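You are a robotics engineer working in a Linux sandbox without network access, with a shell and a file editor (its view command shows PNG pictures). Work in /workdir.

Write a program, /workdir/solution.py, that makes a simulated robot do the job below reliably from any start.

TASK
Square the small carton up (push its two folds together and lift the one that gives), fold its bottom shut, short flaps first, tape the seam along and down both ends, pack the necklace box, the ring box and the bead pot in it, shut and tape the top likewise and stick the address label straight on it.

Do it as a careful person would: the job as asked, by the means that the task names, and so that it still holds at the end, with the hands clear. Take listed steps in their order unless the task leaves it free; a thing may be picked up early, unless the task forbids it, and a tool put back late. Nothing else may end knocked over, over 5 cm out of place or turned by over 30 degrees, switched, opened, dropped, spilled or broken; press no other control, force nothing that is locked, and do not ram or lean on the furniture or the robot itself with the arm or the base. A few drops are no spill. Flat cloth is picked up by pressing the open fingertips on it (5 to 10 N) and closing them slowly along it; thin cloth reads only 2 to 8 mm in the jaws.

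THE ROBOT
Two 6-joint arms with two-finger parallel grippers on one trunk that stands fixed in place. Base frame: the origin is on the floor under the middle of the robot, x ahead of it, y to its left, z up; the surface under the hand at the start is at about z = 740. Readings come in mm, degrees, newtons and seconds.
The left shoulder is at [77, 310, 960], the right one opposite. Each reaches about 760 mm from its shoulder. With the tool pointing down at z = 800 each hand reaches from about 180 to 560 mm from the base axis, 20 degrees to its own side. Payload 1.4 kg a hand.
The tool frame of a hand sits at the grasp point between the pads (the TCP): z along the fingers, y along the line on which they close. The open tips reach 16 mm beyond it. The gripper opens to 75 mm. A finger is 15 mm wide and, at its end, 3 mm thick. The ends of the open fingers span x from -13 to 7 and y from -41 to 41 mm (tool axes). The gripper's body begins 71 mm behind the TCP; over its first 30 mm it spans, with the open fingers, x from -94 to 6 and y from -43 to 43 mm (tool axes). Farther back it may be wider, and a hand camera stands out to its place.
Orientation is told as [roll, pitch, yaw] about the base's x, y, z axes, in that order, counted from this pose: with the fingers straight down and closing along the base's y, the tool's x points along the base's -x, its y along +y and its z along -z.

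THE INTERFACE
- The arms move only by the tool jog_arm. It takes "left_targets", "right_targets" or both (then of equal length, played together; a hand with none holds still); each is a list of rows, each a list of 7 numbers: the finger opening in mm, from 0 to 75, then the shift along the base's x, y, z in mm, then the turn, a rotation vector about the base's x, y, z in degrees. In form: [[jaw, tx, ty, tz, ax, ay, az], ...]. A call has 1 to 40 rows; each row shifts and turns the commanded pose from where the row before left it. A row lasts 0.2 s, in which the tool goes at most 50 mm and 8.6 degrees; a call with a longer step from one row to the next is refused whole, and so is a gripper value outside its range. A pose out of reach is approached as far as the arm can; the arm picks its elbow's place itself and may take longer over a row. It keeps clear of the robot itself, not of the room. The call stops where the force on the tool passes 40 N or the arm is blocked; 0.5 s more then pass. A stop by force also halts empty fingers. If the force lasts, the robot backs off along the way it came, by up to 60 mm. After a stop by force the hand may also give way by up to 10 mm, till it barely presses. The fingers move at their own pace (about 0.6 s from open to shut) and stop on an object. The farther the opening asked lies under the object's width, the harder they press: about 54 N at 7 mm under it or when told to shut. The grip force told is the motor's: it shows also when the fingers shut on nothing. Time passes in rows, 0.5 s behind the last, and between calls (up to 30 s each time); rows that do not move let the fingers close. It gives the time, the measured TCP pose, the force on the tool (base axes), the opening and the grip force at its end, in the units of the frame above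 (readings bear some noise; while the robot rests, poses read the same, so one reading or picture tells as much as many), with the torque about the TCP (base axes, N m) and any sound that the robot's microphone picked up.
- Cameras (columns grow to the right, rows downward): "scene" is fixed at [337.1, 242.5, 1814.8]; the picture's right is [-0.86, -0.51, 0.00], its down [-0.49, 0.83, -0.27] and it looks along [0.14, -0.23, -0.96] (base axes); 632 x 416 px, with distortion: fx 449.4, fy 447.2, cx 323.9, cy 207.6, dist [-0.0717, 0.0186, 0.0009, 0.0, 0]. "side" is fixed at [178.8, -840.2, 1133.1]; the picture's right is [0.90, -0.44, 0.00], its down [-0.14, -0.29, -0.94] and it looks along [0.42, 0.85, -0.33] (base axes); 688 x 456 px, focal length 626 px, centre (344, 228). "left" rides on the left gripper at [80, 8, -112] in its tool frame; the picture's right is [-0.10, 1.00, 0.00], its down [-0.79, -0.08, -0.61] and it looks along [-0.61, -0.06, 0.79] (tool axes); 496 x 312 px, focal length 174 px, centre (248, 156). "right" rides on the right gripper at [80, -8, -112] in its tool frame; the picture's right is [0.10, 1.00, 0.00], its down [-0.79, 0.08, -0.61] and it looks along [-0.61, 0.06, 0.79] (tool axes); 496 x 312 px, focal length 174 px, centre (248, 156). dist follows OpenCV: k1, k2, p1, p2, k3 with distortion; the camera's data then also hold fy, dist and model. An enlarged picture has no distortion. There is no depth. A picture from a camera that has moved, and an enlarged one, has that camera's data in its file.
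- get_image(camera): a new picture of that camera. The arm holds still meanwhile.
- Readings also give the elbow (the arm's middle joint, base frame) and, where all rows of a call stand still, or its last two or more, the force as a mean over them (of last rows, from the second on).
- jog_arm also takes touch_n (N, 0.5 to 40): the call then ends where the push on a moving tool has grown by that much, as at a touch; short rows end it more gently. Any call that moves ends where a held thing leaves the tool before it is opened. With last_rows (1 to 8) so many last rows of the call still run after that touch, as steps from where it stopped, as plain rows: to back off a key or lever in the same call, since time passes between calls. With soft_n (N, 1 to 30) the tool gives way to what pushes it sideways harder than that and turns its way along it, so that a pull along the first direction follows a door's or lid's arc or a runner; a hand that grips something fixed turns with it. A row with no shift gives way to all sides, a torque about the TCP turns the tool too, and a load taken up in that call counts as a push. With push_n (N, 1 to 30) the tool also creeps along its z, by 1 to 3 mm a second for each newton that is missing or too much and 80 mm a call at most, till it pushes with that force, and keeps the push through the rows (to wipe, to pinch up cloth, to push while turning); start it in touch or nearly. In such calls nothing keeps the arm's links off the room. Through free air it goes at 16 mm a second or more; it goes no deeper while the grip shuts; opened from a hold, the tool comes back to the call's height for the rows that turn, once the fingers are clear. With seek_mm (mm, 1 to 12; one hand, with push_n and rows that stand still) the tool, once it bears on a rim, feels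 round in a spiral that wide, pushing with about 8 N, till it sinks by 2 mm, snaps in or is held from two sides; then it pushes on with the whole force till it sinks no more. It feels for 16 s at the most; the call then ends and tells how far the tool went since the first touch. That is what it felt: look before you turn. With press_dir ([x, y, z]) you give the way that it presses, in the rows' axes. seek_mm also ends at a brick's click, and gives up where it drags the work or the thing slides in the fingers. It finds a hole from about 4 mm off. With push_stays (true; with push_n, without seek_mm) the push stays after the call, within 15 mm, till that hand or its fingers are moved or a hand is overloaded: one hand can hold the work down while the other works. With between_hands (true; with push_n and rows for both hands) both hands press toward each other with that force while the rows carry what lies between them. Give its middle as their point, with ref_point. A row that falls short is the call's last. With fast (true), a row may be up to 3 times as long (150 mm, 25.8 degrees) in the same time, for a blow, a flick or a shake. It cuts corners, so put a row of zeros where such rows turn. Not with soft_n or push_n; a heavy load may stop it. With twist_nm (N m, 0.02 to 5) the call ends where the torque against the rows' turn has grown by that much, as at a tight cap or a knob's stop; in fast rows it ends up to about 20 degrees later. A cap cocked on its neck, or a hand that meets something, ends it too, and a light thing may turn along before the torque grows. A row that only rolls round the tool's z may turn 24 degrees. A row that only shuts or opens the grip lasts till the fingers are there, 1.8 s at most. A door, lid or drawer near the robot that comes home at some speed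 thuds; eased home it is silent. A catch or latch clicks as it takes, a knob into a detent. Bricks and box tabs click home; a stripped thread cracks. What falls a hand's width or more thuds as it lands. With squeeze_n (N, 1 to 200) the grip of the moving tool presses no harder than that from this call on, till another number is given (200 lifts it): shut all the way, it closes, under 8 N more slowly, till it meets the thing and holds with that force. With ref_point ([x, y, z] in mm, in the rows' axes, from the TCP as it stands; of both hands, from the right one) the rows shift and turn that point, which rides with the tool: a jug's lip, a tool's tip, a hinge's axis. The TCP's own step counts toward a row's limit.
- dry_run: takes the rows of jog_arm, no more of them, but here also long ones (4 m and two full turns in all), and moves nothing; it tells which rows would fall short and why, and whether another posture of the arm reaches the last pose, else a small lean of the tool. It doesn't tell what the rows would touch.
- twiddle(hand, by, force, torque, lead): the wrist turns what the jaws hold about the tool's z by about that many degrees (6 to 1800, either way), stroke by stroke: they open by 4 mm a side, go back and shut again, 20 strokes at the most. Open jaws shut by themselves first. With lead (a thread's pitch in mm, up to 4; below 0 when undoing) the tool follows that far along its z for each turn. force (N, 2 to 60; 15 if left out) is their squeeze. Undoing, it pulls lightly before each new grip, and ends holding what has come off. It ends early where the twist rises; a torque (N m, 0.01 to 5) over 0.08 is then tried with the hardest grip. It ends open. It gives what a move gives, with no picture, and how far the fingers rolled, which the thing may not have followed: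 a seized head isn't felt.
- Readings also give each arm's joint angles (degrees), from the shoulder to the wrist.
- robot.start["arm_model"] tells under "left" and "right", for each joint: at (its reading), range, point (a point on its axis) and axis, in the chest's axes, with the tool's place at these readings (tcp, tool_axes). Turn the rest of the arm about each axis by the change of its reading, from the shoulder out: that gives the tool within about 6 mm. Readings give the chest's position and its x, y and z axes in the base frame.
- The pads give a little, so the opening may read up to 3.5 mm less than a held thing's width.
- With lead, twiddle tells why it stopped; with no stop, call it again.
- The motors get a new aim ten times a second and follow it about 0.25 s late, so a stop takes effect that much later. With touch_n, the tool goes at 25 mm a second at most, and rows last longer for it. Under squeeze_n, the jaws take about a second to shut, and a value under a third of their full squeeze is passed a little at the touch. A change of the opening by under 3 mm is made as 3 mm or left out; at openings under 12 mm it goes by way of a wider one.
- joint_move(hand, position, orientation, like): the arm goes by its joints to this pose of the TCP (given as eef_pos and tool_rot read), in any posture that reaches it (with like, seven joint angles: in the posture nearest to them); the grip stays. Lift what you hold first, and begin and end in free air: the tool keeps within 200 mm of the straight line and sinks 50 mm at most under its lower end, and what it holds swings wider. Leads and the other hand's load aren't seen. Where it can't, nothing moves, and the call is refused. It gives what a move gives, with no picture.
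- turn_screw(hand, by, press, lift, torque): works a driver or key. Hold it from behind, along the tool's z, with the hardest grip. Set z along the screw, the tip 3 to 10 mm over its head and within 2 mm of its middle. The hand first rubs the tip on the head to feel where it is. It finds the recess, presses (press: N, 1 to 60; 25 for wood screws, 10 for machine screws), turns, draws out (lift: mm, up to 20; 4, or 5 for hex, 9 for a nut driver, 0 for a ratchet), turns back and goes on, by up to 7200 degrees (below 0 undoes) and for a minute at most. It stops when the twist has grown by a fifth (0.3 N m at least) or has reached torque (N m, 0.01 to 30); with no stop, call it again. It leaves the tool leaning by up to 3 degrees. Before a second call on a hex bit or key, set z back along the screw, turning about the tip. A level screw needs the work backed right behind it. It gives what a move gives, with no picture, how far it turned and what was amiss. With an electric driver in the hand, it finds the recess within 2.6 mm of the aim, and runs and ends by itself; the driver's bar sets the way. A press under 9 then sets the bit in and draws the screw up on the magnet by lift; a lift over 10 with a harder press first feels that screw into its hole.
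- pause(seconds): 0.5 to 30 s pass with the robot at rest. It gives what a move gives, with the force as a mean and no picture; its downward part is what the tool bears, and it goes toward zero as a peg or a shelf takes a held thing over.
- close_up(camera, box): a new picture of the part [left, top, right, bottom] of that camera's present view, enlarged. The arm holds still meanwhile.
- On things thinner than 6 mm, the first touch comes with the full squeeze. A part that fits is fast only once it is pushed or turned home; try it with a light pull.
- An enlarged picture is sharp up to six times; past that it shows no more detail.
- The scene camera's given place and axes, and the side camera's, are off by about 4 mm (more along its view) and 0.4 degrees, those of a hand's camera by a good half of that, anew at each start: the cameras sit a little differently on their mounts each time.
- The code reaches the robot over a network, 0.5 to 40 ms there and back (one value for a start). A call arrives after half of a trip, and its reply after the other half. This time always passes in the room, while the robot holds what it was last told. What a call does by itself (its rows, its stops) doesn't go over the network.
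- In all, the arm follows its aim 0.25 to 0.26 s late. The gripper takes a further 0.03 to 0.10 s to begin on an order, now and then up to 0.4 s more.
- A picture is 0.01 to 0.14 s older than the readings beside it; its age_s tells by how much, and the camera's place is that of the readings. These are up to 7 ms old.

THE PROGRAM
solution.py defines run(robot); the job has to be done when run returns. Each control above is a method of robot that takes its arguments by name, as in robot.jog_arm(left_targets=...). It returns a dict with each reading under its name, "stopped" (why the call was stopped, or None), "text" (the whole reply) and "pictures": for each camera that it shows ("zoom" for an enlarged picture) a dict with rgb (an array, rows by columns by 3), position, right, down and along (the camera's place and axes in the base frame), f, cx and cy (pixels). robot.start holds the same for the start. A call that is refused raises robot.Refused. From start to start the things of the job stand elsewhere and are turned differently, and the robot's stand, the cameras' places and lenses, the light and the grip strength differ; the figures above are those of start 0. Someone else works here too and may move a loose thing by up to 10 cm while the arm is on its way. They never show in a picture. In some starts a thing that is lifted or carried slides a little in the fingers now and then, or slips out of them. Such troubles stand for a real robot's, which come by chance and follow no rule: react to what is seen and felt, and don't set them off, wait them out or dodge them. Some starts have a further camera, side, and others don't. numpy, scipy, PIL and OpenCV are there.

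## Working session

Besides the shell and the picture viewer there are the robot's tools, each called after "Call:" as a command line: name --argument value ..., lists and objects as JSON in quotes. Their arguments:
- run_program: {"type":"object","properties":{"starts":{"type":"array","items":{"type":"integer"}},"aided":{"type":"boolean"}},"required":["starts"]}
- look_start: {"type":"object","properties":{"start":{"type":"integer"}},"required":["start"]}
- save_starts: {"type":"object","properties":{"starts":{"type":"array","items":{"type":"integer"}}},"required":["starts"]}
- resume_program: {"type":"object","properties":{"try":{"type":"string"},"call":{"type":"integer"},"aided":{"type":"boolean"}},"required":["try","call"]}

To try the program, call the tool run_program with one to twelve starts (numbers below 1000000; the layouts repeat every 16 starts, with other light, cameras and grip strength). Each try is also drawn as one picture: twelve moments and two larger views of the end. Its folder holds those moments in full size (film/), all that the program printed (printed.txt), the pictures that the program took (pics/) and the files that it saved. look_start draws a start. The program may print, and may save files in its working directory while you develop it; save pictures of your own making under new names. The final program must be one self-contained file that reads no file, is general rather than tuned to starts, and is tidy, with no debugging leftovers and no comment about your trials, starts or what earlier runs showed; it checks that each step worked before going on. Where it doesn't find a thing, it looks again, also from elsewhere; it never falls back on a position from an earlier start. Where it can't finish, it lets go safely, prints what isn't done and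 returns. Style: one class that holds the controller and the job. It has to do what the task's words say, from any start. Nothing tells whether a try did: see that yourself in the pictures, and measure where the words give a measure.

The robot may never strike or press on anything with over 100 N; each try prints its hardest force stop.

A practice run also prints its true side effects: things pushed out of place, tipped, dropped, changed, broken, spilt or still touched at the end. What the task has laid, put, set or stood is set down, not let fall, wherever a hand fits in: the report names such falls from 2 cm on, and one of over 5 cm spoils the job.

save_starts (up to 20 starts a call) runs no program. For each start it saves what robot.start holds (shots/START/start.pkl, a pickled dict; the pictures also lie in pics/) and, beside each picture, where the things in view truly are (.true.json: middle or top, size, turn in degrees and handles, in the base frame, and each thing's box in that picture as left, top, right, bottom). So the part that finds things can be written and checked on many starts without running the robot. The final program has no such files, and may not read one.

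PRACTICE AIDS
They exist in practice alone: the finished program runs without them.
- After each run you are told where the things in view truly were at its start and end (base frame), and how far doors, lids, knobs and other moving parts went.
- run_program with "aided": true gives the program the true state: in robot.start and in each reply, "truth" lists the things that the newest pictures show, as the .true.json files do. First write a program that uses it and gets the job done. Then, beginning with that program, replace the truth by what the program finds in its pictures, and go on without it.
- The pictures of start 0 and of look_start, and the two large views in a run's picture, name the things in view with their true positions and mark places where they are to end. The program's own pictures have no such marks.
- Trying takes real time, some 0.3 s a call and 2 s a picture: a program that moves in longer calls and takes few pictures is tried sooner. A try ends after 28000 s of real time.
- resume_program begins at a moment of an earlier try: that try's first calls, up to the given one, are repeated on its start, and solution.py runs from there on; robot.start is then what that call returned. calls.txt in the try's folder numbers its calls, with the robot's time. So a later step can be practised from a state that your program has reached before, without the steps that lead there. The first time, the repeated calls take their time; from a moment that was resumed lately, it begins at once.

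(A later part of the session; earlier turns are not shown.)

Call:
run_program --starts '[162,163,164,165,166,167,168,169,170,171,172,177]'

```text
start 162: the program ran to its end; ended at 1306 s after 679 calls; force stops 0; side effects: none; picture: runs/176_start162/film.png
truly, at the start (base frame, mm): necklace box middle [497.0, 101.0, 753.0], turned 110.0 degrees; small carton inside top [394.0, -122.0, 813.0], turned -90.0 degrees; ring box middle [560.0, 265.0, 758.0], turned 19.0 degrees; bead pot middle [370.0, 194.0, 767.0], turned -110.0 degrees; address label middle [660.0, 131.0, 815.0], turned -120.0 degrees; small carton left bottom flap middle [356.0, -91.0, 748.0], turned to 0.0 degrees (shut 90.0, open 0.0); small carton front bottom flap middle [352.0, -122.0, 742.0], turned to 0.0 degrees (shut 90.0, open 0.0); small carton left wall middle [439.0, -92.0, 748.0], turned to 2.0 degrees (shut 90.0, open 0.0); small carton back bottom flap middle [351.0, -261.0, 751.0], turned to 0.0 degrees (shut 90.0, open 0.0); small carton right bottom flap middle [355.0, -292.0, 744.0], turned to -0.0 degrees (shut 90.0, open 0.0); small carton back wall middle [437.0, -262.0, 751.0], turned to 178.0 degrees (shut 90.0, open 0.0); small carton left top flap middle [521.0, -93.0, 748.0], turned to 0.0 degrees (shut 90.0, open 0.0); small carton right wall middle [437.0, -293.0, 744.0], turned to 2.0 degrees (shut 90.0, open 0.0); small carton front top flap middle [525.0, -123.0, 742.0], turned to 0.0 degrees (shut 90.0, open 0.0); small carton back top flap middle [524.0, -263.0, 751.0], turned to 0.0 degrees (shut 90.0, open 0.0); small carton right top flap middle [519.0, -293.0, 744.0], turned to -0.0 degrees (shut 90.0, open 0.0)
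truly, at the end (base frame, mm): small carton middle [490.0, -49.0, 792.0], turned -36.0 degrees; necklace box middle [466.0, -78.0, 760.0], turned 142.0 degrees; small carton inside top [447.0, -107.0, 748.0], turned -36.0 degrees; ring box middle [464.0, -147.0, 765.0], turned -39.0 degrees; bead pot middle [419.0, -118.0, 773.0], turned -89.0 degrees; address label middle [467.0, -81.0, 845.0], turned -128.0 degrees; red tape gun middle [544.0, -516.0, 769.0], turned 6.0 degrees
truly, parts that move: small carton left bottom flap turns from 90 (shut) to 0 (open) degrees: 0 at the start, 0 to 137.2 on the way, 89.7 at the end; small carton front bottom flap turns from 90 (shut) to 0 (open) degrees: 0 at the start, -1.4 to 90.3 on the way, 90 at the end; small carton left wall turns from 90 (shut) to 0 (open) degrees: 2 at the start, 2 to 135 on the way, 89.6 at the end; small carton back bottom flap turns from 90 (shut) to 0 (open) degrees: 0 at the start, -21.9 to 90.3 on the way, 90 at the end; small carton right bottom flap turns from 90 (shut) to 0 (open) degrees: -0 at the start, -0 to 124.2 on the way, 89.7 at the end; small carton back wall turns from 90 (shut) to 0 (open) degrees: 178 at the start, 45 to 178 on the way, 90.4 at the end; small carton left top flap turns from 90 (shut) to 0 (open) degrees: 0 at the start, -1.9 to 132.8 on the way, 90 at the end; small carton right wall turns from 90 (shut) to 0 (open) degrees: 2 at the start, 2 to 135 on the way, 89.6 at the end
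trouble: the necklace box is out of reach
The carton is packed, taped and labelled.

start 163: the program ran to its end; ended at 1422 s after 726 calls; force stops 1, the hardest at 40 N; side effects: none; picture: runs/176_start163/film.png
truly, at the start (base frame, mm): small carton middle [449.0, -176.0, 742.0], turned 13.0 degrees; necklace box middle [453.0, 86.0, 753.0], turned -86.0 degrees; small carton inside top [459.0, -220.0, 813.0], turned 13.0 degrees; ring box middle [375.0, 43.0, 758.0], turned -52.0 degrees; bead pot middle [376.0, 126.0, 767.0], turned 144.0 degrees; address label middle [629.0, 96.0, 815.0], turned -112.0 degrees; small carton left top flap middle [401.0, -103.0, 748.0], turned to 0.0 degrees (shut 90.0, open 0.0); small carton left wall middle [420.0, -183.0, 748.0], turned to 2.0 degrees (shut 90.0, open 0.0); small carton front top flap middle [429.0, -92.0, 742.0], turned to 0.0 degrees (shut 90.0, open 0.0); small carton left bottom flap middle [438.0, -263.0, 748.0], turned to 0.0 degrees (shut 90.0, open 0.0); small carton front bottom flap middle [468.0, -260.0, 742.0], turned to 0.0 degrees (shut 90.0, open 0.0); small carton back top flap middle [566.0, -61.0, 751.0], turned to 0.0 degrees (shut 90.0, open 0.0); small carton back wall middle [585.0, -145.0, 751.0], turned to 178.0 degrees (shut 90.0, open 0.0); small carton back bottom flap middle [605.0, -229.0, 751.0], turned to 0.0 degrees (shut 90.0, open 0.0); small carton right top flap middle [596.0, -58.0, 744.0], turned to -0.0 degrees (shut 90.0, open 0.0); small carton right bottom flap middle [633.0, -218.0, 744.0], turned to -0.0 degrees (shut 90.0, open 0.0)
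truly, at the end (base frame, mm): small carton middle [479.0, -49.0, 792.0], turned -38.0 degrees; necklace box middle [452.0, -76.0, 760.0], turned 144.0 degrees; small carton inside top [435.0, -105.0, 748.0], turned -38.0 degrees; ring box middle [454.0, -147.0, 765.0], turned -38.0 degrees; bead pot middle [408.0, -119.0, 773.0], turned 169.0 degrees; address label middle [457.0, -76.0, 845.0], turned -129.0 degrees; red tape gun middle [495.0, -517.0, 769.0], turned 6.0 degrees
truly, parts that move: small carton left top flap turns from 90 (shut) to 0 (open) degrees: 0 at the start, -1.5 to 132.5 on the way, 90 at the end; small carton left wall turns from 90 (shut) to 0 (open) degrees: 2 at the start, 2 to 135 on the way, 89.3 at the end; small carton front top flap turns from 90 (shut) to 0 (open) degrees: 0 at the start, -23.3 to 90.3 on the way, 90.3 at the end; small carton left bottom flap turns from 90 (shut) to 0 (open) degrees: 0 at the start, 0 to 136.1 on the way, 89.7 at the end; small carton front bottom flap turns from 90 (shut) to 0 (open) degrees: 0 at the start, -1.5 to 90.3 on the way, 90 at the end; small carton back top flap turns from 90 (shut) to 0 (open) degrees: 0 at the start, 0 to 90.3 on the way, 90.2 at the end; small carton back wall turns from 90 (shut) to 0 (open) degrees: 178 at the start, 45 to 178 on the way, 90.7 at the end; small carton back bottom flap turns from 90 (shut) to 0 (open) degrees: 0 at the start, -23.2 to 90.3 on the way, 90 at the end
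trouble: an arm was stopped (stopped in row 16 (right hand): the force on the tool passed its limit at 40 N (the readings are from after the stop); the commanded pose is now the measured one)
trouble: the necklace box is out of reach
The carton is packed, taped and labelled.

start 164: the program ran to its end; ended at 1382 s after 714 calls; force stops 0; side effects: none; picture: runs/176_start164/film.png
truly, at the start (base frame, mm): small carton middle [475.0, -249.0, 742.0], turned 0.0 degrees; necklace box middle [431.0, 43.0, 753.0], turned 179.0 degrees; small carton inside top [475.0, -293.0, 813.0], turned 0.0 degrees; ring box middle [463.0, -61.0, 758.0], turned 178.0 degrees; bead pot middle [521.0, 140.0, 767.0], turned 166.0 degrees; address label middle [617.0, 81.0, 815.0], turned -78.0 degrees; small carton left bottom flap middle [444.0, -331.0, 748.0], turned to 0.0 degrees (shut 90.0, open 0.0); small carton left wall middle [445.0, -249.0, 748.0], turned to 2.0 degrees (shut 90.0, open 0.0); small carton front bottom flap middle [475.0, -335.0, 742.0], turned to 0.0 degrees (shut 90.0, open 0.0); small carton left top flap middle [445.0, -166.0, 748.0], turned to 0.0 degrees (shut 90.0, open 0.0); small carton front top flap middle [475.0, -162.0, 742.0], turned to 0.0 degrees (shut 90.0, open 0.0); red tape gun middle [499.0, -513.0, 769.0], turned 5.0 degrees; small carton back bottom flap middle [614.0, -335.0, 751.0], turned to 0.0 degrees (shut 90.0, open 0.0); small carton back wall middle [615.0, -249.0, 751.0], turned to 178.0 degrees (shut 90.0, open 0.0); small carton back top flap middle [615.0, -163.0, 751.0], turned to 0.0 degrees (shut 90.0, open 0.0); small carton right bottom flap middle [645.0, -331.0, 744.0], turned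 to -0.0 degrees (shut 90.0, open 0.0)
truly, at the end (base frame, mm): small carton middle [483.0, -48.0, 792.0], turned -38.0 degrees; necklace box middle [459.0, -75.0, 760.0], turned 145.0 degrees; small carton inside top [439.0, -105.0, 748.0], turned -38.0 degrees; ring box middle [459.0, -147.0, 765.0], turned 142.0 degrees; bead pot middle [413.0, -117.0, 773.0], turned 27.0 degrees; address label middle [459.0, -75.0, 845.0], turned -129.0 degrees; red tape gun middle [494.0, -513.0, 769.0], turned 5.0 degrees
truly, parts that move: small carton left bottom flap turns from 90 (shut) to 0 (open) degrees: 0 at the start, 0 to 135 on the way, 89.7 at the end; small carton left wall turns from 90 (shut) to 0 (open) degrees: 2 at the start, 2 to 135 on the way, 89.7 at the end; small carton front bottom flap turns from 90 (shut) to 0 (open) degrees: 0 at the start, 0 to 90.3 on the way, 90 at the end; small carton left top flap turns from 90 (shut) to 0 (open) degrees: 0 at the start, -1.5 to 132.7 on the way, 90 at the end; small carton front top flap turns from 90 (shut) to 0 (open) degrees: 0 at the start, -19.3 to 90.3 on the way, 90.3 at the end; small carton back bottom flap turns from 90 (shut) to 0 (open) degrees: 0 at the start, -21 to 90.3 on the way, 90 at the end; small carton back wall turns from 90 (shut) to 0 (open) degrees: 178 at the start, 45 to 178 on the way, 90.3 at the end; small carton back top flap turns from 90 (shut) to 0 (open) degrees: 0 at the start, -0.1 to 90.3 on the way, 90.2 at the end
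trouble: an arm was stopped (stopped in row 7 (right hand): the held thing left the tool; the commanded pose is now the measured one)
The carton is packed, taped and labelled.

start 165: the program ran to its end; ended at 1279 s after 653 calls; force stops 0; side effects: none; picture: runs/176_start165/film.png
truly, at the start (base frame, mm): small carton middle [419.0, -54.0, 742.0], turned -90.0 degrees; necklace box middle [346.0, 379.0, 753.0], turned -2.0 degrees; small carton inside top [374.0, -54.0, 813.0], turned -90.0 degrees; ring box middle [310.0, 113.0, 758.0], turned -62.0 degrees; bead pot middle [350.0, 215.0, 767.0], turned -30.0 degrees; address label middle [458.0, 208.0, 815.0], turned -103.0 degrees; small carton front bottom flap middle [333.0, -54.0, 742.0], turned to 0.0 degrees (shut 90.0, open 0.0); small carton left bottom flap middle [336.0, -24.0, 748.0], turned to 0.0 degrees (shut 90.0, open 0.0); small carton back bottom flap middle [333.0, -194.0, 751.0], turned to 0.0 degrees (shut 90.0, open 0.0); label feeder middle [495.0, 199.0, 777.0], turned -103.0 degrees; small carton left wall middle [419.0, -24.0, 748.0], turned to 2.0 degrees (shut 90.0, open 0.0); small carton back wall middle [419.0, -194.0, 751.0], turned to 178.0 degrees (shut 90.0, open 0.0); small carton right bottom flap middle [337.0, -224.0, 744.0], turned to -0.0 degrees (shut 90.0, open 0.0); small carton left top flap middle [501.0, -24.0, 748.0], turned to 0.0 degrees (shut 90.0, open 0.0); small carton front top flap middle [505.0, -54.0, 742.0], turned to 0.0 degrees (shut 90.0, open 0.0); small carton back top flap middle [506.0, -194.0, 751.0], turned to 0.0 degrees (shut 90.0, open 0.0)
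truly, at the end (base frame, mm): small carton middle [480.0, -53.0, 792.0], turned -36.0 degrees; necklace box middle [458.0, -82.0, 760.0], turned -33.0 degrees; small carton inside top [438.0, -110.0, 748.0], turned -36.0 degrees; ring box middle [454.0, -149.0, 765.0], turned 144.0 degrees; bead pot middle [411.0, -123.0, 773.0], turned -5.0 degrees; address label middle [456.0, -81.0, 845.0], turned -127.0 degrees; red tape gun middle [435.0, -413.0, 769.0], turned 6.0 degrees
truly, parts that move: small carton front bottom flap turns from 90 (shut) to 0 (open) degrees: 0 at the start, -0.2 to 90.3 on the way, 90 at the end; small carton left bottom flap turns from 90 (shut) to 0 (open) degrees: 0 at the start, 0 to 137.8 on the way, 89.7 at the end; small carton back bottom flap turns from 90 (shut) to 0 (open) degrees: 0 at the start, -20.6 to 90.3 on the way, 90 at the end; small carton left wall turns from 90 (shut) to 0 (open) degrees: 2 at the start, 2 to 135 on the way, 89.4 at the end; small carton back wall turns from 90 (shut) to 0 (open) degrees: 178 at the start, 45 to 178 on the way, 90.6 at the end; small carton right bottom flap turns from 90 (shut) to 0 (open) degrees: -0 at the start, -0 to 129.7 on the way, 89.7 at the end; small carton left top flap turns from 90 (shut) to 0 (open) degrees: 0 at the start, -1.7 to 133.1 on the way, 89.8 at the end; small carton front top flap turns from 90 (shut) to 0 (open) degrees: 0 at the start, -23.5 to 90.1 on the way, 90.1 at the end
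trouble: an arm was stopped (stopped in row 13 (right hand): the held thing left the tool; the commanded pose is now the measured one)
The carton is packed, taped and labelled.

start 166: the program ran to its end; ended at 1263 s after 638 calls; force stops 0; side effects: none; picture: runs/176_start166/film.png
truly, at the start (base frame, mm): small carton middle [381.0, -57.0, 742.0], turned -58.0 degrees; necklace box middle [415.0, 233.0, 753.0], turned 32.0 degrees; small carton inside top [343.0, -80.0, 813.0], turned -58.0 degrees; ring box middle [595.0, 11.0, 758.0], turned -173.0 degrees; bead pot middle [393.0, 112.0, 767.0], turned 92.0 degrees; address label middle [535.0, 241.0, 815.0], turned -88.0 degrees; small carton left bottom flap middle [295.0, -74.0, 748.0], turned to 0.0 degrees (shut 90.0, open 0.0); small carton front bottom flap middle [307.0, -102.0, 742.0], turned to 0.0 degrees (shut 90.0, open 0.0); small carton left wall middle [365.0, -31.0, 748.0], turned to 2.0 degrees (shut 90.0, open 0.0); small carton back bottom flap middle [380.0, -221.0, 751.0], turned to 0.0 degrees (shut 90.0, open 0.0); small carton back wall middle [454.0, -176.0, 751.0], turned to 178.0 degrees (shut 90.0, open 0.0); small carton right bottom flap middle [400.0, -245.0, 744.0], turned to -0.0 degrees (shut 90.0, open 0.0); small carton left top flap middle [435.0, 12.0, 748.0], turned to 0.0 degrees (shut 90.0, open 0.0); small carton right wall middle [470.0, -202.0, 744.0], turned to 2.0 degrees (shut 90.0, open 0.0); small carton front top flap middle [454.0, -11.0, 742.0], turned to 0.0 degrees (shut 90.0, open 0.0); small carton back top flap middle [528.0, -131.0, 751.0], turned to 0.0 degrees (shut 90.0, open 0.0)
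truly, at the end (base frame, mm): small carton middle [489.0, -51.0, 792.0], turned -35.0 degrees; necklace box middle [465.0, -79.0, 760.0], turned -31.0 degrees; small carton inside top [448.0, -109.0, 748.0], turned -35.0 degrees; ring box middle [462.0, -149.0, 765.0], turned 53.0 degrees; bead pot middle [418.0, -124.0, 773.0], turned 163.0 degrees; address label middle [467.0, -81.0, 845.0], turned -126.0 degrees; red tape gun middle [431.0, -461.0, 769.0], turned 5.0 degrees
truly, parts that move: small carton left bottom flap turns from 90 (shut) to 0 (open) degrees: 0 at the start, 0 to 135.4 on the way, 89.7 at the end; small carton front bottom flap turns from 90 (shut) to 0 (open) degrees: 0 at the start, -0.4 to 90.3 on the way, 90 at the end; small carton left wall turns from 90 (shut) to 0 (open) degrees: 2 at the start, 2 to 135 on the way, 89.7 at the end; small carton back bottom flap turns from 90 (shut) to 0 (open) degrees: 0 at the start, -24 to 90.3 on the way, 90 at the end; small carton back wall turns from 90 (shut) to 0 (open) degrees: 178 at the start, 45 to 178 on the way, 90.3 at the end; small carton right bottom flap turns from 90 (shut) to 0 (open) degrees: -0 at the start, -0 to 128.4 on the way, 89.7 at the end; small carton left top flap turns from 90 (shut) to 0 (open) degrees: 0 at the start, -1.5 to 132.4 on the way, 90 at the end; small carton right wall turns from 90 (shut) to 0 (open) degrees: 2 at the start, 2 to 135 on the way, 89.7 at the end
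The carton is packed, taped and labelled.

start 167: the program ran to its end; ended at 1323 s after 662 calls; force stops 0; side effects: none; picture: runs/176_start167/film.png
truly, at the start (base frame, mm): small carton middle [447.0, -38.0, 742.0], turned 1.0 degrees; necklace box middle [479.0, 248.0, 753.0], turned 76.0 degrees; small carton inside top [447.0, -83.0, 813.0], turned 1.0 degrees; ring box middle [379.0, 146.0, 758.0], turned -175.0 degrees; bead pot middle [358.0, 219.0, 767.0], turned -178.0 degrees; address label middle [604.0, 238.0, 815.0], turned -122.0 degrees; small carton left bottom flap middle [418.0, -121.0, 748.0], turned to 0.0 degrees (shut 90.0, open 0.0); small carton left wall middle [416.0, -39.0, 748.0], turned to 2.0 degrees (shut 90.0, open 0.0); small carton front bottom flap middle [448.0, -124.0, 742.0], turned to 0.0 degrees (shut 90.0, open 0.0); small carton left top flap middle [415.0, 44.0, 748.0], turned to 0.0 degrees (shut 90.0, open 0.0); small carton front top flap middle [445.0, 48.0, 742.0], turned to 0.0 degrees (shut 90.0, open 0.0); label feeder middle [636.0, 217.0, 777.0], turned -122.0 degrees; small carton back bottom flap middle [588.0, -122.0, 751.0], turned to 0.0 degrees (shut 90.0, open 0.0); small carton back wall middle [586.0, -35.0, 751.0], turned to 178.0 degrees (shut 90.0, open 0.0); small carton right bottom flap middle [618.0, -117.0, 744.0], turned to -0.0 degrees (shut 90.0, open 0.0); small carton back top flap middle [585.0, 51.0, 751.0], turned to 0.0 degrees (shut 90.0, open 0.0)
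truly, at the end (base frame, mm): small carton middle [489.0, -49.0, 792.0], turned -36.0 degrees; necklace box middle [460.0, -74.0, 760.0], turned 147.0 degrees; small carton inside top [447.0, -107.0, 748.0], turned -36.0 degrees; ring box middle [468.0, -147.0, 765.0], turned 144.0 degrees; bead pot middle [423.0, -121.0, 773.0], turned -156.0 degrees; address label middle [469.0, -83.0, 845.0], turned -126.0 degrees; red tape gun middle [484.0, -466.0, 769.0], turned 5.0 degrees
truly, parts that move: small carton left bottom flap turns from 90 (shut) to 0 (open) degrees: 0 at the start, 0 to 135.9 on the way, 89.7 at the end; small carton left wall turns from 90 (shut) to 0 (open) degrees: 2 at the start, 2 to 135 on the way, 89.4 at the end; small carton front bottom flap turns from 90 (shut) to 0 (open) degrees: 0 at the start, -0.8 to 90.4 on the way, 90 at the end; small carton left top flap turns from 90 (shut) to 0 (open) degrees: 0 at the start, -1.5 to 132.3 on the way, 89.9 at the end; small carton front top flap turns from 90 (shut) to 0 (open) degrees: 0 at the start, -21.6 to 90.3 on the way, 90.3 at the end; small carton back bottom flap turns from 90 (shut) to 0 (open) degrees: 0 at the start, -18 to 90.3 on the way, 90 at the end; small carton back wall turns from 90 (shut) to 0 (open) degrees: 178 at the start, 45 to 178 on the way, 90.6 at the end; small carton right bottom flap turns from 90 (shut) to 0 (open) degrees: -0 at the start, -0.1 to 130.4 on the way, 89.7 at the end
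The carton is packed, taped and labelled.

start 168: the program ran to its end; ended at 1247 s after 629 calls; force stops 0; side effects: none; picture: runs/176_start168/film.png
truly, at the start (base frame, mm): necklace box middle [443.0, 192.0, 753.0], turned -17.0 degrees; small carton inside top [430.0, -180.0, 813.0], turned -90.0 degrees; ring box middle [603.0, -40.0, 758.0], turned 40.0 degrees; bead pot middle [419.0, 3.0, 767.0], turned -1.0 degrees; address label middle [588.0, 80.0, 815.0], turned -90.0 degrees; small carton front bottom flap middle [389.0, -180.0, 742.0], turned to 0.0 degrees (shut 90.0, open 0.0); small carton left bottom flap middle [393.0, -150.0, 748.0], turned to 0.0 degrees (shut 90.0, open 0.0); small carton back bottom flap middle [389.0, -320.0, 751.0], turned to 0.0 degrees (shut 90.0, open 0.0); small carton right bottom flap middle [392.0, -350.0, 744.0], turned to -0.0 degrees (shut 90.0, open 0.0); small carton left wall middle [475.0, -150.0, 748.0], turned to 2.0 degrees (shut 90.0, open 0.0); small carton back wall middle [475.0, -320.0, 751.0], turned to 178.0 degrees (shut 90.0, open 0.0); small carton right wall middle [475.0, -350.0, 744.0], turned to 2.0 degrees (shut 90.0, open 0.0); small carton left top flap middle [557.0, -150.0, 748.0], turned to 0.0 degrees (shut 90.0, open 0.0); small carton front top flap middle [561.0, -180.0, 742.0], turned to 0.0 degrees (shut 90.0, open 0.0); small carton back top flap middle [561.0, -320.0, 751.0], turned to 0.0 degrees (shut 90.0, open 0.0); small carton right top flap middle [557.0, -350.0, 744.0], turned to -0.0 degrees (shut 90.0, open 0.0)
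truly, at the end (base frame, mm): small carton middle [495.0, -50.0, 792.0], turned -37.0 degrees; necklace box middle [470.0, -75.0, 760.0], turned -35.0 degrees; small carton inside top [452.0, -107.0, 748.0], turned -37.0 degrees; ring box middle [471.0, -147.0, 765.0], turned -128.0 degrees; bead pot middle [425.0, -120.0, 773.0], turned 159.0 degrees; address label middle [471.0, -80.0, 845.0], turned -128.0 degrees; red tape gun middle [491.0, -559.0, 769.0], turned 6.0 degrees
truly, parts that move: small carton front bottom flap turns from 90 (shut) to 0 (open) degrees: 0 at the start, -0.7 to 90.3 on the way, 90 at the end; small carton left bottom flap turns from 90 (shut) to 0 (open) degrees: 0 at the start, 0 to 138.1 on the way, 89.7 at the end; small carton back bottom flap turns from 90 (shut) to 0 (open) degrees: 0 at the start, -14.6 to 90.3 on the way, 90 at the end; small carton right bottom flap turns from 90 (shut) to 0 (open) degrees: -0 at the start, -0 to 132.3 on the way, 89.7 at the end; small carton left wall turns from 90 (shut) to 0 (open) degrees: 2 at the start, 2 to 135 on the way, 89.6 at the end; small carton back wall turns from 90 (shut) to 0 (open) degrees: 178 at the start, 45 to 178 on the way, 90.4 at the end; small carton right wall turns from 90 (shut) to 0 (open) degrees: 2 at the start, 2 to 135 on the way, 89.6 at the end; small carton left top flap turns from 90 (shut) to 0 (open) degrees: 0 at the start, -1.5 to 133.4 on the way, 90 at the end
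The carton is packed, taped and labelled.

start 169: the program ran to its end; ended at 1314 s after 658 calls; force stops 0; side effects: none; picture: runs/176_start169/film.png
truly, at the start (base frame, mm): small carton middle [432.0, -261.0, 742.0], turned -61.0 degrees; necklace box middle [372.0, 102.0, 753.0], turned 171.0 degrees; small carton inside top [393.0, -283.0, 813.0], turned -61.0 degrees; ring box middle [407.0, -34.0, 758.0], turned -20.0 degrees; bead pot middle [523.0, -90.0, 767.0], turned 96.0 degrees; address label middle [583.0, 46.0, 815.0], turned -111.0 degrees; small carton left bottom flap middle [345.0, -275.0, 748.0], turned to 0.0 degrees (shut 90.0, open 0.0); small carton front bottom flap middle [356.0, -303.0, 742.0], turned to 0.0 degrees (shut 90.0, open 0.0); small carton left wall middle [417.0, -235.0, 748.0], turned to 2.0 degrees (shut 90.0, open 0.0); small carton back bottom flap middle [424.0, -425.0, 751.0], turned to 0.0 degrees (shut 90.0, open 0.0); small carton back wall middle [500.0, -383.0, 751.0], turned to 178.0 degrees (shut 90.0, open 0.0); small carton left top flap middle [489.0, -195.0, 748.0], turned to 0.0 degrees (shut 90.0, open 0.0); small carton right bottom flap middle [442.0, -450.0, 744.0], turned to -0.0 degrees (shut 90.0, open 0.0); small carton front top flap middle [507.0, -219.0, 742.0], turned to 0.0 degrees (shut 90.0, open 0.0); small carton right wall middle [514.0, -410.0, 744.0], turned to 2.0 degrees (shut 90.0, open 0.0); small carton back top flap middle [575.0, -341.0, 751.0], turned to 0.0 degrees (shut 90.0, open 0.0)
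truly, at the end (base frame, mm): small carton middle [494.0, -53.0, 792.0], turned -36.0 degrees; necklace box middle [469.0, -81.0, 760.0], turned 147.0 degrees; small carton inside top [452.0, -111.0, 748.0], turned -36.0 degrees; ring box middle [471.0, -151.0, 765.0], turned -35.0 degrees; bead pot middle [422.0, -124.0, 773.0], turned -88.0 degrees; address label middle [470.0, -81.0, 845.0], turned -127.0 degrees; red tape gun middle [447.0, -623.0, 769.0], turned 16.0 degrees
truly, parts that move: small carton left bottom flap turns from 90 (shut) to 0 (open) degrees: 0 at the start, 0 to 135.5 on the way, 89.7 at the end; small carton front bottom flap turns from 90 (shut) to 0 (open) degrees: 0 at the start, -1 to 90.3 on the way, 90 at the end; small carton left wall turns from 90 (shut) to 0 (open) degrees: 2 at the start, 2 to 135 on the way, 89.4 at the end; small carton back bottom flap turns from 90 (shut) to 0 (open) degrees: 0 at the start, -19.5 to 90.3 on the way, 90 at the end; small carton back wall turns from 90 (shut) to 0 (open) degrees: 178 at the start, 45 to 178 on the way, 90.6 at the end; small carton left top flap turns from 90 (shut) to 0 (open) degrees: 0 at the start, -1.6 to 133.1 on the way, 90 at the end; small carton right bottom flap turns from 90 (shut) to 0 (open) degrees: -0 at the start, -0 to 134.2 on the way, 89.7 at the end; small carton front top flap turns from 90 (shut) to 0 (open) degrees: 0 at the start, -20 to 90.3 on the way, 90.3 at the end
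The carton is packed, taped and labelled.

start 170: the program ran to its end; ended at 1252 s after 641 calls; force stops 0; side effects: none; picture: runs/176_start170/film.png
truly, at the start (base frame, mm): small carton middle [475.0, -180.0, 742.0], turned -90.0 degrees; necklace box middle [601.0, -38.0, 753.0], turned 9.0 degrees; small carton inside top [430.0, -180.0, 813.0], turned -90.0 degrees; ring box middle [441.0, 187.0, 758.0], turned -140.0 degrees; bead pot middle [342.0, 143.0, 767.0], turned -43.0 degrees; address label middle [588.0, 80.0, 815.0], turned -90.0 degrees; small carton left bottom flap middle [393.0, -150.0, 748.0], turned to 0.0 degrees (shut 90.0, open 0.0); small carton front bottom flap middle [389.0, -180.0, 742.0], turned to 0.0 degrees (shut 90.0, open 0.0); small carton back bottom flap middle [389.0, -320.0, 751.0], turned to 0.0 degrees (shut 90.0, open 0.0); small carton left wall middle [475.0, -150.0, 748.0], turned to 2.0 degrees (shut 90.0, open 0.0); small carton right bottom flap middle [392.0, -350.0, 744.0], turned to -0.0 degrees (shut 90.0, open 0.0); small carton back wall middle [475.0, -320.0, 751.0], turned to 178.0 degrees (shut 90.0, open 0.0); small carton right wall middle [475.0, -350.0, 744.0], turned to 2.0 degrees (shut 90.0, open 0.0); small carton left top flap middle [557.0, -150.0, 748.0], turned to 0.0 degrees (shut 90.0, open 0.0); small carton front top flap middle [561.0, -180.0, 742.0], turned to 0.0 degrees (shut 90.0, open 0.0); small carton back top flap middle [561.0, -320.0, 751.0], turned to 0.0 degrees (shut 90.0, open 0.0)
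truly, at the end (base frame, mm): small carton middle [479.0, -46.0, 792.0], turned -36.0 degrees; necklace box middle [452.0, -73.0, 760.0], turned -32.0 degrees; small carton inside top [437.0, -104.0, 748.0], turned -36.0 degrees; ring box middle [458.0, -146.0, 765.0], turned 143.0 degrees; bead pot middle [410.0, -118.0, 773.0], turned 109.0 degrees; address label middle [458.0, -75.0, 845.0], turned -127.0 degrees; red tape gun middle [498.0, -572.0, 769.0], turned 6.0 degrees
truly, parts that move: small carton left bottom flap turns from 90 (shut) to 0 (open) degrees: 0 at the start, 0 to 135.4 on the way, 89.7 at the end; small carton front bottom flap turns from 90 (shut) to 0 (open) degrees: 0 at the start, -0.8 to 90.3 on the way, 90 at the end; small carton back bottom flap turns from 90 (shut) to 0 (open) degrees: 0 at the start, -20.1 to 90.3 on the way, 90 at the end; small carton left wall turns from 90 (shut) to 0 (open) degrees: 2 at the start, 2 to 135 on the way, 89.3 at the end; small carton right bottom flap turns from 90 (shut) to 0 (open) degrees: -0 at the start, -0 to 124 on the way, 89.7 at the end; small carton back wall turns from 90 (shut) to 0 (open) degrees: 178 at the start, 45 to 178 on the way, 90.7 at the end; small carton right wall turns from 90 (shut) to 0 (open) degrees: 2 at the start, 2 to 135 on the way, 89.3 at the end; small carton left top flap turns from 90 (shut) to 0 (open) degrees: 0 at the start, -1.6 to 133.2 on the way, 90 at the end
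The carton is packed, taped and labelled.

start 171: the program ran to its end; ended at 1424 s after 721 calls; force stops 0; side effects: none; picture: runs/176_start171/film.png
truly, at the start (base frame, mm): necklace box middle [412.0, 84.0, 753.0], turned 177.0 degrees; small carton inside top [379.0, -292.0, 813.0], turned -63.0 degrees; ring box middle [364.0, -50.0, 758.0], turned 149.0 degrees; bead pot middle [404.0, 209.0, 767.0], turned 14.0 degrees; address label middle [556.0, 36.0, 815.0], turned -127.0 degrees; small carton left bottom flap middle [332.0, -282.0, 748.0], turned to 0.0 degrees (shut 90.0, open 0.0); small carton left wall middle [405.0, -245.0, 748.0], turned to 2.0 degrees (shut 90.0, open 0.0); small carton front bottom flap middle [342.0, -310.0, 742.0], turned to 0.0 degrees (shut 90.0, open 0.0); small carton left top flap middle [479.0, -208.0, 748.0], turned to 0.0 degrees (shut 90.0, open 0.0); small carton front top flap middle [496.0, -233.0, 742.0], turned to 0.0 degrees (shut 90.0, open 0.0); small carton back bottom flap middle [405.0, -435.0, 751.0], turned to 0.0 degrees (shut 90.0, open 0.0); small carton back wall middle [482.0, -396.0, 751.0], turned to 178.0 degrees (shut 90.0, open 0.0); small carton right bottom flap middle [422.0, -460.0, 744.0], turned to -0.0 degrees (shut 90.0, open 0.0); small carton back top flap middle [559.0, -358.0, 751.0], turned to 0.0 degrees (shut 90.0, open 0.0); label feeder middle [587.0, 13.0, 777.0], turned -127.0 degrees
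truly, at the end (base frame, mm): small carton middle [479.0, -45.0, 792.0], turned -37.0 degrees; necklace box middle [456.0, -71.0, 760.0], turned 147.0 degrees; small carton inside top [436.0, -102.0, 748.0], turned -37.0 degrees; ring box middle [454.0, -144.0, 765.0], turned 144.0 degrees; bead pot middle [409.0, -114.0, 773.0], turned 37.0 degrees; address label middle [458.0, -72.0, 845.0], turned -126.0 degrees; red tape gun middle [489.0, -563.0, 769.0], turned 5.0 degrees
truly, parts that move: small carton left bottom flap turns from 90 (shut) to 0 (open) degrees: 0 at the start, 0 to 135.7 on the way, 89.7 at the end; small carton left wall turns from 90 (shut) to 0 (open) degrees: 2 at the start, 2 to 135 on the way, 89.4 at the end; small carton front bottom flap turns from 90 (shut) to 0 (open) degrees: 0 at the start, -1.3 to 90.3 on the way, 90 at the end; small carton left top flap turns from 90 (shut) to 0 (open) degrees: 0 at the start, -1.6 to 131.6 on the way, 90 at the end; small carton front top flap turns from 90 (shut) to 0 (open) degrees: 0 at the start, -16.9 to 90.3 on the way, 90.3 at the end; small carton back bottom flap turns from 90 (shut) to 0 (open) degrees: 0 at the start, -27.1 to 90.3 on the way, 90 at the end; small carton back wall turns from 90 (shut) to 0 (open) degrees: 178 at the start, 45 to 178 on the way, 90.6 at the end; small carton right bottom flap turns from 90 (shut) to 0 (open) degrees: -0 at the start, -0 to 125.3 on the way, 89.7 at the end
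trouble: the flap is jammed or has slipped out
The carton is packed, taped and labelled.

start 172: the program ran to its end; ended at 1583 s after 837 calls; force stops 0; side effects: none; picture: runs/176_start172/film.png
truly, at the start (base frame, mm): small carton middle [436.0, -63.0, 742.0], turned -106.0 degrees; necklace box middle [336.0, 152.0, 753.0], turned 171.0 degrees; small carton inside top [393.0, -50.0, 813.0], turned -106.0 degrees; ring box middle [367.0, 334.0, 758.0], turned 117.0 degrees; bead pot middle [475.0, 218.0, 767.0], turned -163.0 degrees; address label middle [570.0, 131.0, 815.0], turned -81.0 degrees; small carton back bottom flap middle [313.0, -173.0, 751.0], turned to 0.0 degrees (shut 90.0, open 0.0); small carton front bottom flap middle [353.0, -38.0, 742.0], turned to 0.0 degrees (shut 90.0, open 0.0); small carton left bottom flap middle [365.0, -11.0, 748.0], turned to 0.0 degrees (shut 90.0, open 0.0); small carton back wall middle [396.0, -197.0, 751.0], turned to 178.0 degrees (shut 90.0, open 0.0); small carton left wall middle [444.0, -34.0, 748.0], turned to 2.0 degrees (shut 90.0, open 0.0); small carton back top flap middle [479.0, -221.0, 751.0], turned to 0.0 degrees (shut 90.0, open 0.0); small carton front top flap middle [519.0, -87.0, 742.0], turned to 0.0 degrees (shut 90.0, open 0.0); small carton left top flap middle [523.0, -57.0, 748.0], turned to 0.0 degrees (shut 90.0, open 0.0); label feeder middle [607.0, 137.0, 777.0], turned -81.0 degrees; red tape gun middle [449.0, -463.0, 769.0], turned 5.0 degrees
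truly, at the end (base frame, mm): small carton middle [485.0, -50.0, 792.0], turned -38.0 degrees; necklace box middle [459.0, -76.0, 760.0], turned -34.0 degrees; small carton inside top [441.0, -107.0, 748.0], turned -38.0 degrees; ring box middle [459.0, -148.0, 765.0], turned 53.0 degrees; bead pot middle [412.0, -121.0, 773.0], turned -139.0 degrees; address label middle [464.0, -80.0, 845.0], turned -129.0 degrees; red tape gun middle [439.0, -467.0, 769.0], turned 5.0 degrees
truly, parts that move: small carton back bottom flap turns from 90 (shut) to 0 (open) degrees: 0 at the start, -24.6 to 90.3 on the way, 90 at the end; small carton front bottom flap turns from 90 (shut) to 0 (open) degrees: 0 at the start, -1 to 90.3 on the way, 90 at the end; small carton left bottom flap turns from 90 (shut) to 0 (open) degrees: 0 at the start, 0 to 134.9 on the way, 89.7 at the end; small carton back wall turns from 90 (shut) to 0 (open) degrees: 178 at the start, 45 to 178 on the way, 90.4 at the end; small carton left wall turns from 90 (shut) to 0 (open) degrees: 2 at the start, 2 to 135 on the way, 89.6 at the end; small carton back top flap turns from 90 (shut) to 0 (open) degrees: 0 at the start, 0 to 90.3 on the way, 90.2 at the end; small carton front top flap turns from 90 (shut) to 0 (open) degrees: 0 at the start, -22 to 90.3 on the way, 90.3 at the end; small carton left top flap turns from 90 (shut) to 0 (open) degrees: 0 at the start, -1.6 to 133.2 on the way, 90 at the end
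trouble: an arm was stopped (stopped in row 35 (right hand): the held thing left the tool; the commanded pose is now the measured one)
trouble: an arm was stopped (stopped in row 21 (right hand): the held thing left the tool; the commanded pose is now the measured one)
trouble: an arm was stopped (stopped in row 38 (right hand): the held thing left the tool; the commanded pose is now the measured one)
The carton is packed, taped and labelled.

start 177: the program ran to its end; ended at 1379 s after 727 calls; force stops 0; side effects: none; picture: runs/176_start177/film.png
truly, at the start (base frame, mm): small carton middle [483.0, -184.0, 742.0], turned -76.0 degrees; necklace box middle [617.0, 108.0, 753.0], turned 135.0 degrees; small carton inside top [440.0, -195.0, 813.0], turned -76.0 degrees; ring box middle [410.0, -26.0, 758.0], turned -113.0 degrees; bead pot middle [414.0, 57.0, 767.0], turned -9.0 degrees; address label middle [680.0, -91.0, 815.0], turned -58.0 degrees; small carton front bottom flap middle [399.0, -205.0, 742.0], turned to 0.0 degrees (shut 90.0, open 0.0); small carton left bottom flap middle [396.0, -175.0, 748.0], turned to 0.0 degrees (shut 90.0, open 0.0); small carton back bottom flap middle [434.0, -341.0, 751.0], turned to 0.0 degrees (shut 90.0, open 0.0); small carton left wall middle [476.0, -155.0, 748.0], turned to 2.0 degrees (shut 90.0, open 0.0); small carton right bottom flap middle [445.0, -369.0, 744.0], turned to -0.0 degrees (shut 90.0, open 0.0); small carton back wall middle [517.0, -319.0, 751.0], turned to 178.0 degrees (shut 90.0, open 0.0); small carton right wall middle [525.0, -349.0, 744.0], turned to 2.0 degrees (shut 90.0, open 0.0); small carton left top flap middle [556.0, -134.0, 748.0],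 turned to 0.0 degrees (shut 90.0, open 0.0); small carton front top flap middle [567.0, -163.0, 742.0], turned to 0.0 degrees (shut 90.0, open 0.0); small carton back top flap middle [601.0, -298.0, 751.0], turned to 0.0 degrees (shut 90.0, open 0.0)
truly, at the end (base frame, mm): small carton middle [491.0, -54.0, 792.0], turned -37.0 degrees; necklace box middle [466.0, -79.0, 760.0], turned -35.0 degrees; small carton inside top [449.0, -112.0, 748.0], turned -37.0 degrees; ring box middle [470.0, -152.0, 765.0], turned -127.0 degrees; bead pot middle [424.0, -125.0, 773.0], turned 12.0 degrees; address label middle [476.0, -89.0, 845.0], turned -128.0 degrees; red tape gun middle [547.0, -617.0, 769.0], turned 5.0 degrees
truly, parts that move: small carton front bottom flap turns from 90 (shut) to 0 (open) degrees: 0 at the start, 0 to 90.3 on the way, 90 at the end; small carton left bottom flap turns from 90 (shut) to 0 (open) degrees: 0 at the start, 0 to 135.7 on the way, 89.7 at the end; small carton back bottom flap turns from 90 (shut) to 0 (open) degrees: 0 at the start, -20.1 to 90.3 on the way, 90 at the end; small carton left wall turns from 90 (shut) to 0 (open) degrees: 2 at the start, 2 to 135 on the way, 89.8 at the end; small carton right bottom flap turns from 90 (shut) to 0 (open) degrees: -0 at the start, -0 to 128.3 on the way, 89.7 at the end; small carton back wall turns from 90 (shut) to 0 (open) degrees: 178 at the start, 45 to 178 on the way, 90.2 at the end; small carton right wall turns from 90 (shut) to 0 (open) degrees: 2 at the start, 2 to 135 on the way, 89.8 at the end; small carton left top flap turns from 90 (shut) to 0 (open) degrees: 0 at the start, -1.7 to 132.3 on the way, 90 at the end
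trouble: an arm was stopped (stopped in row 6 (right hand): the held thing left the tool; the commanded pose is now the measured one)
The carton is packed, taped and labelled.
```

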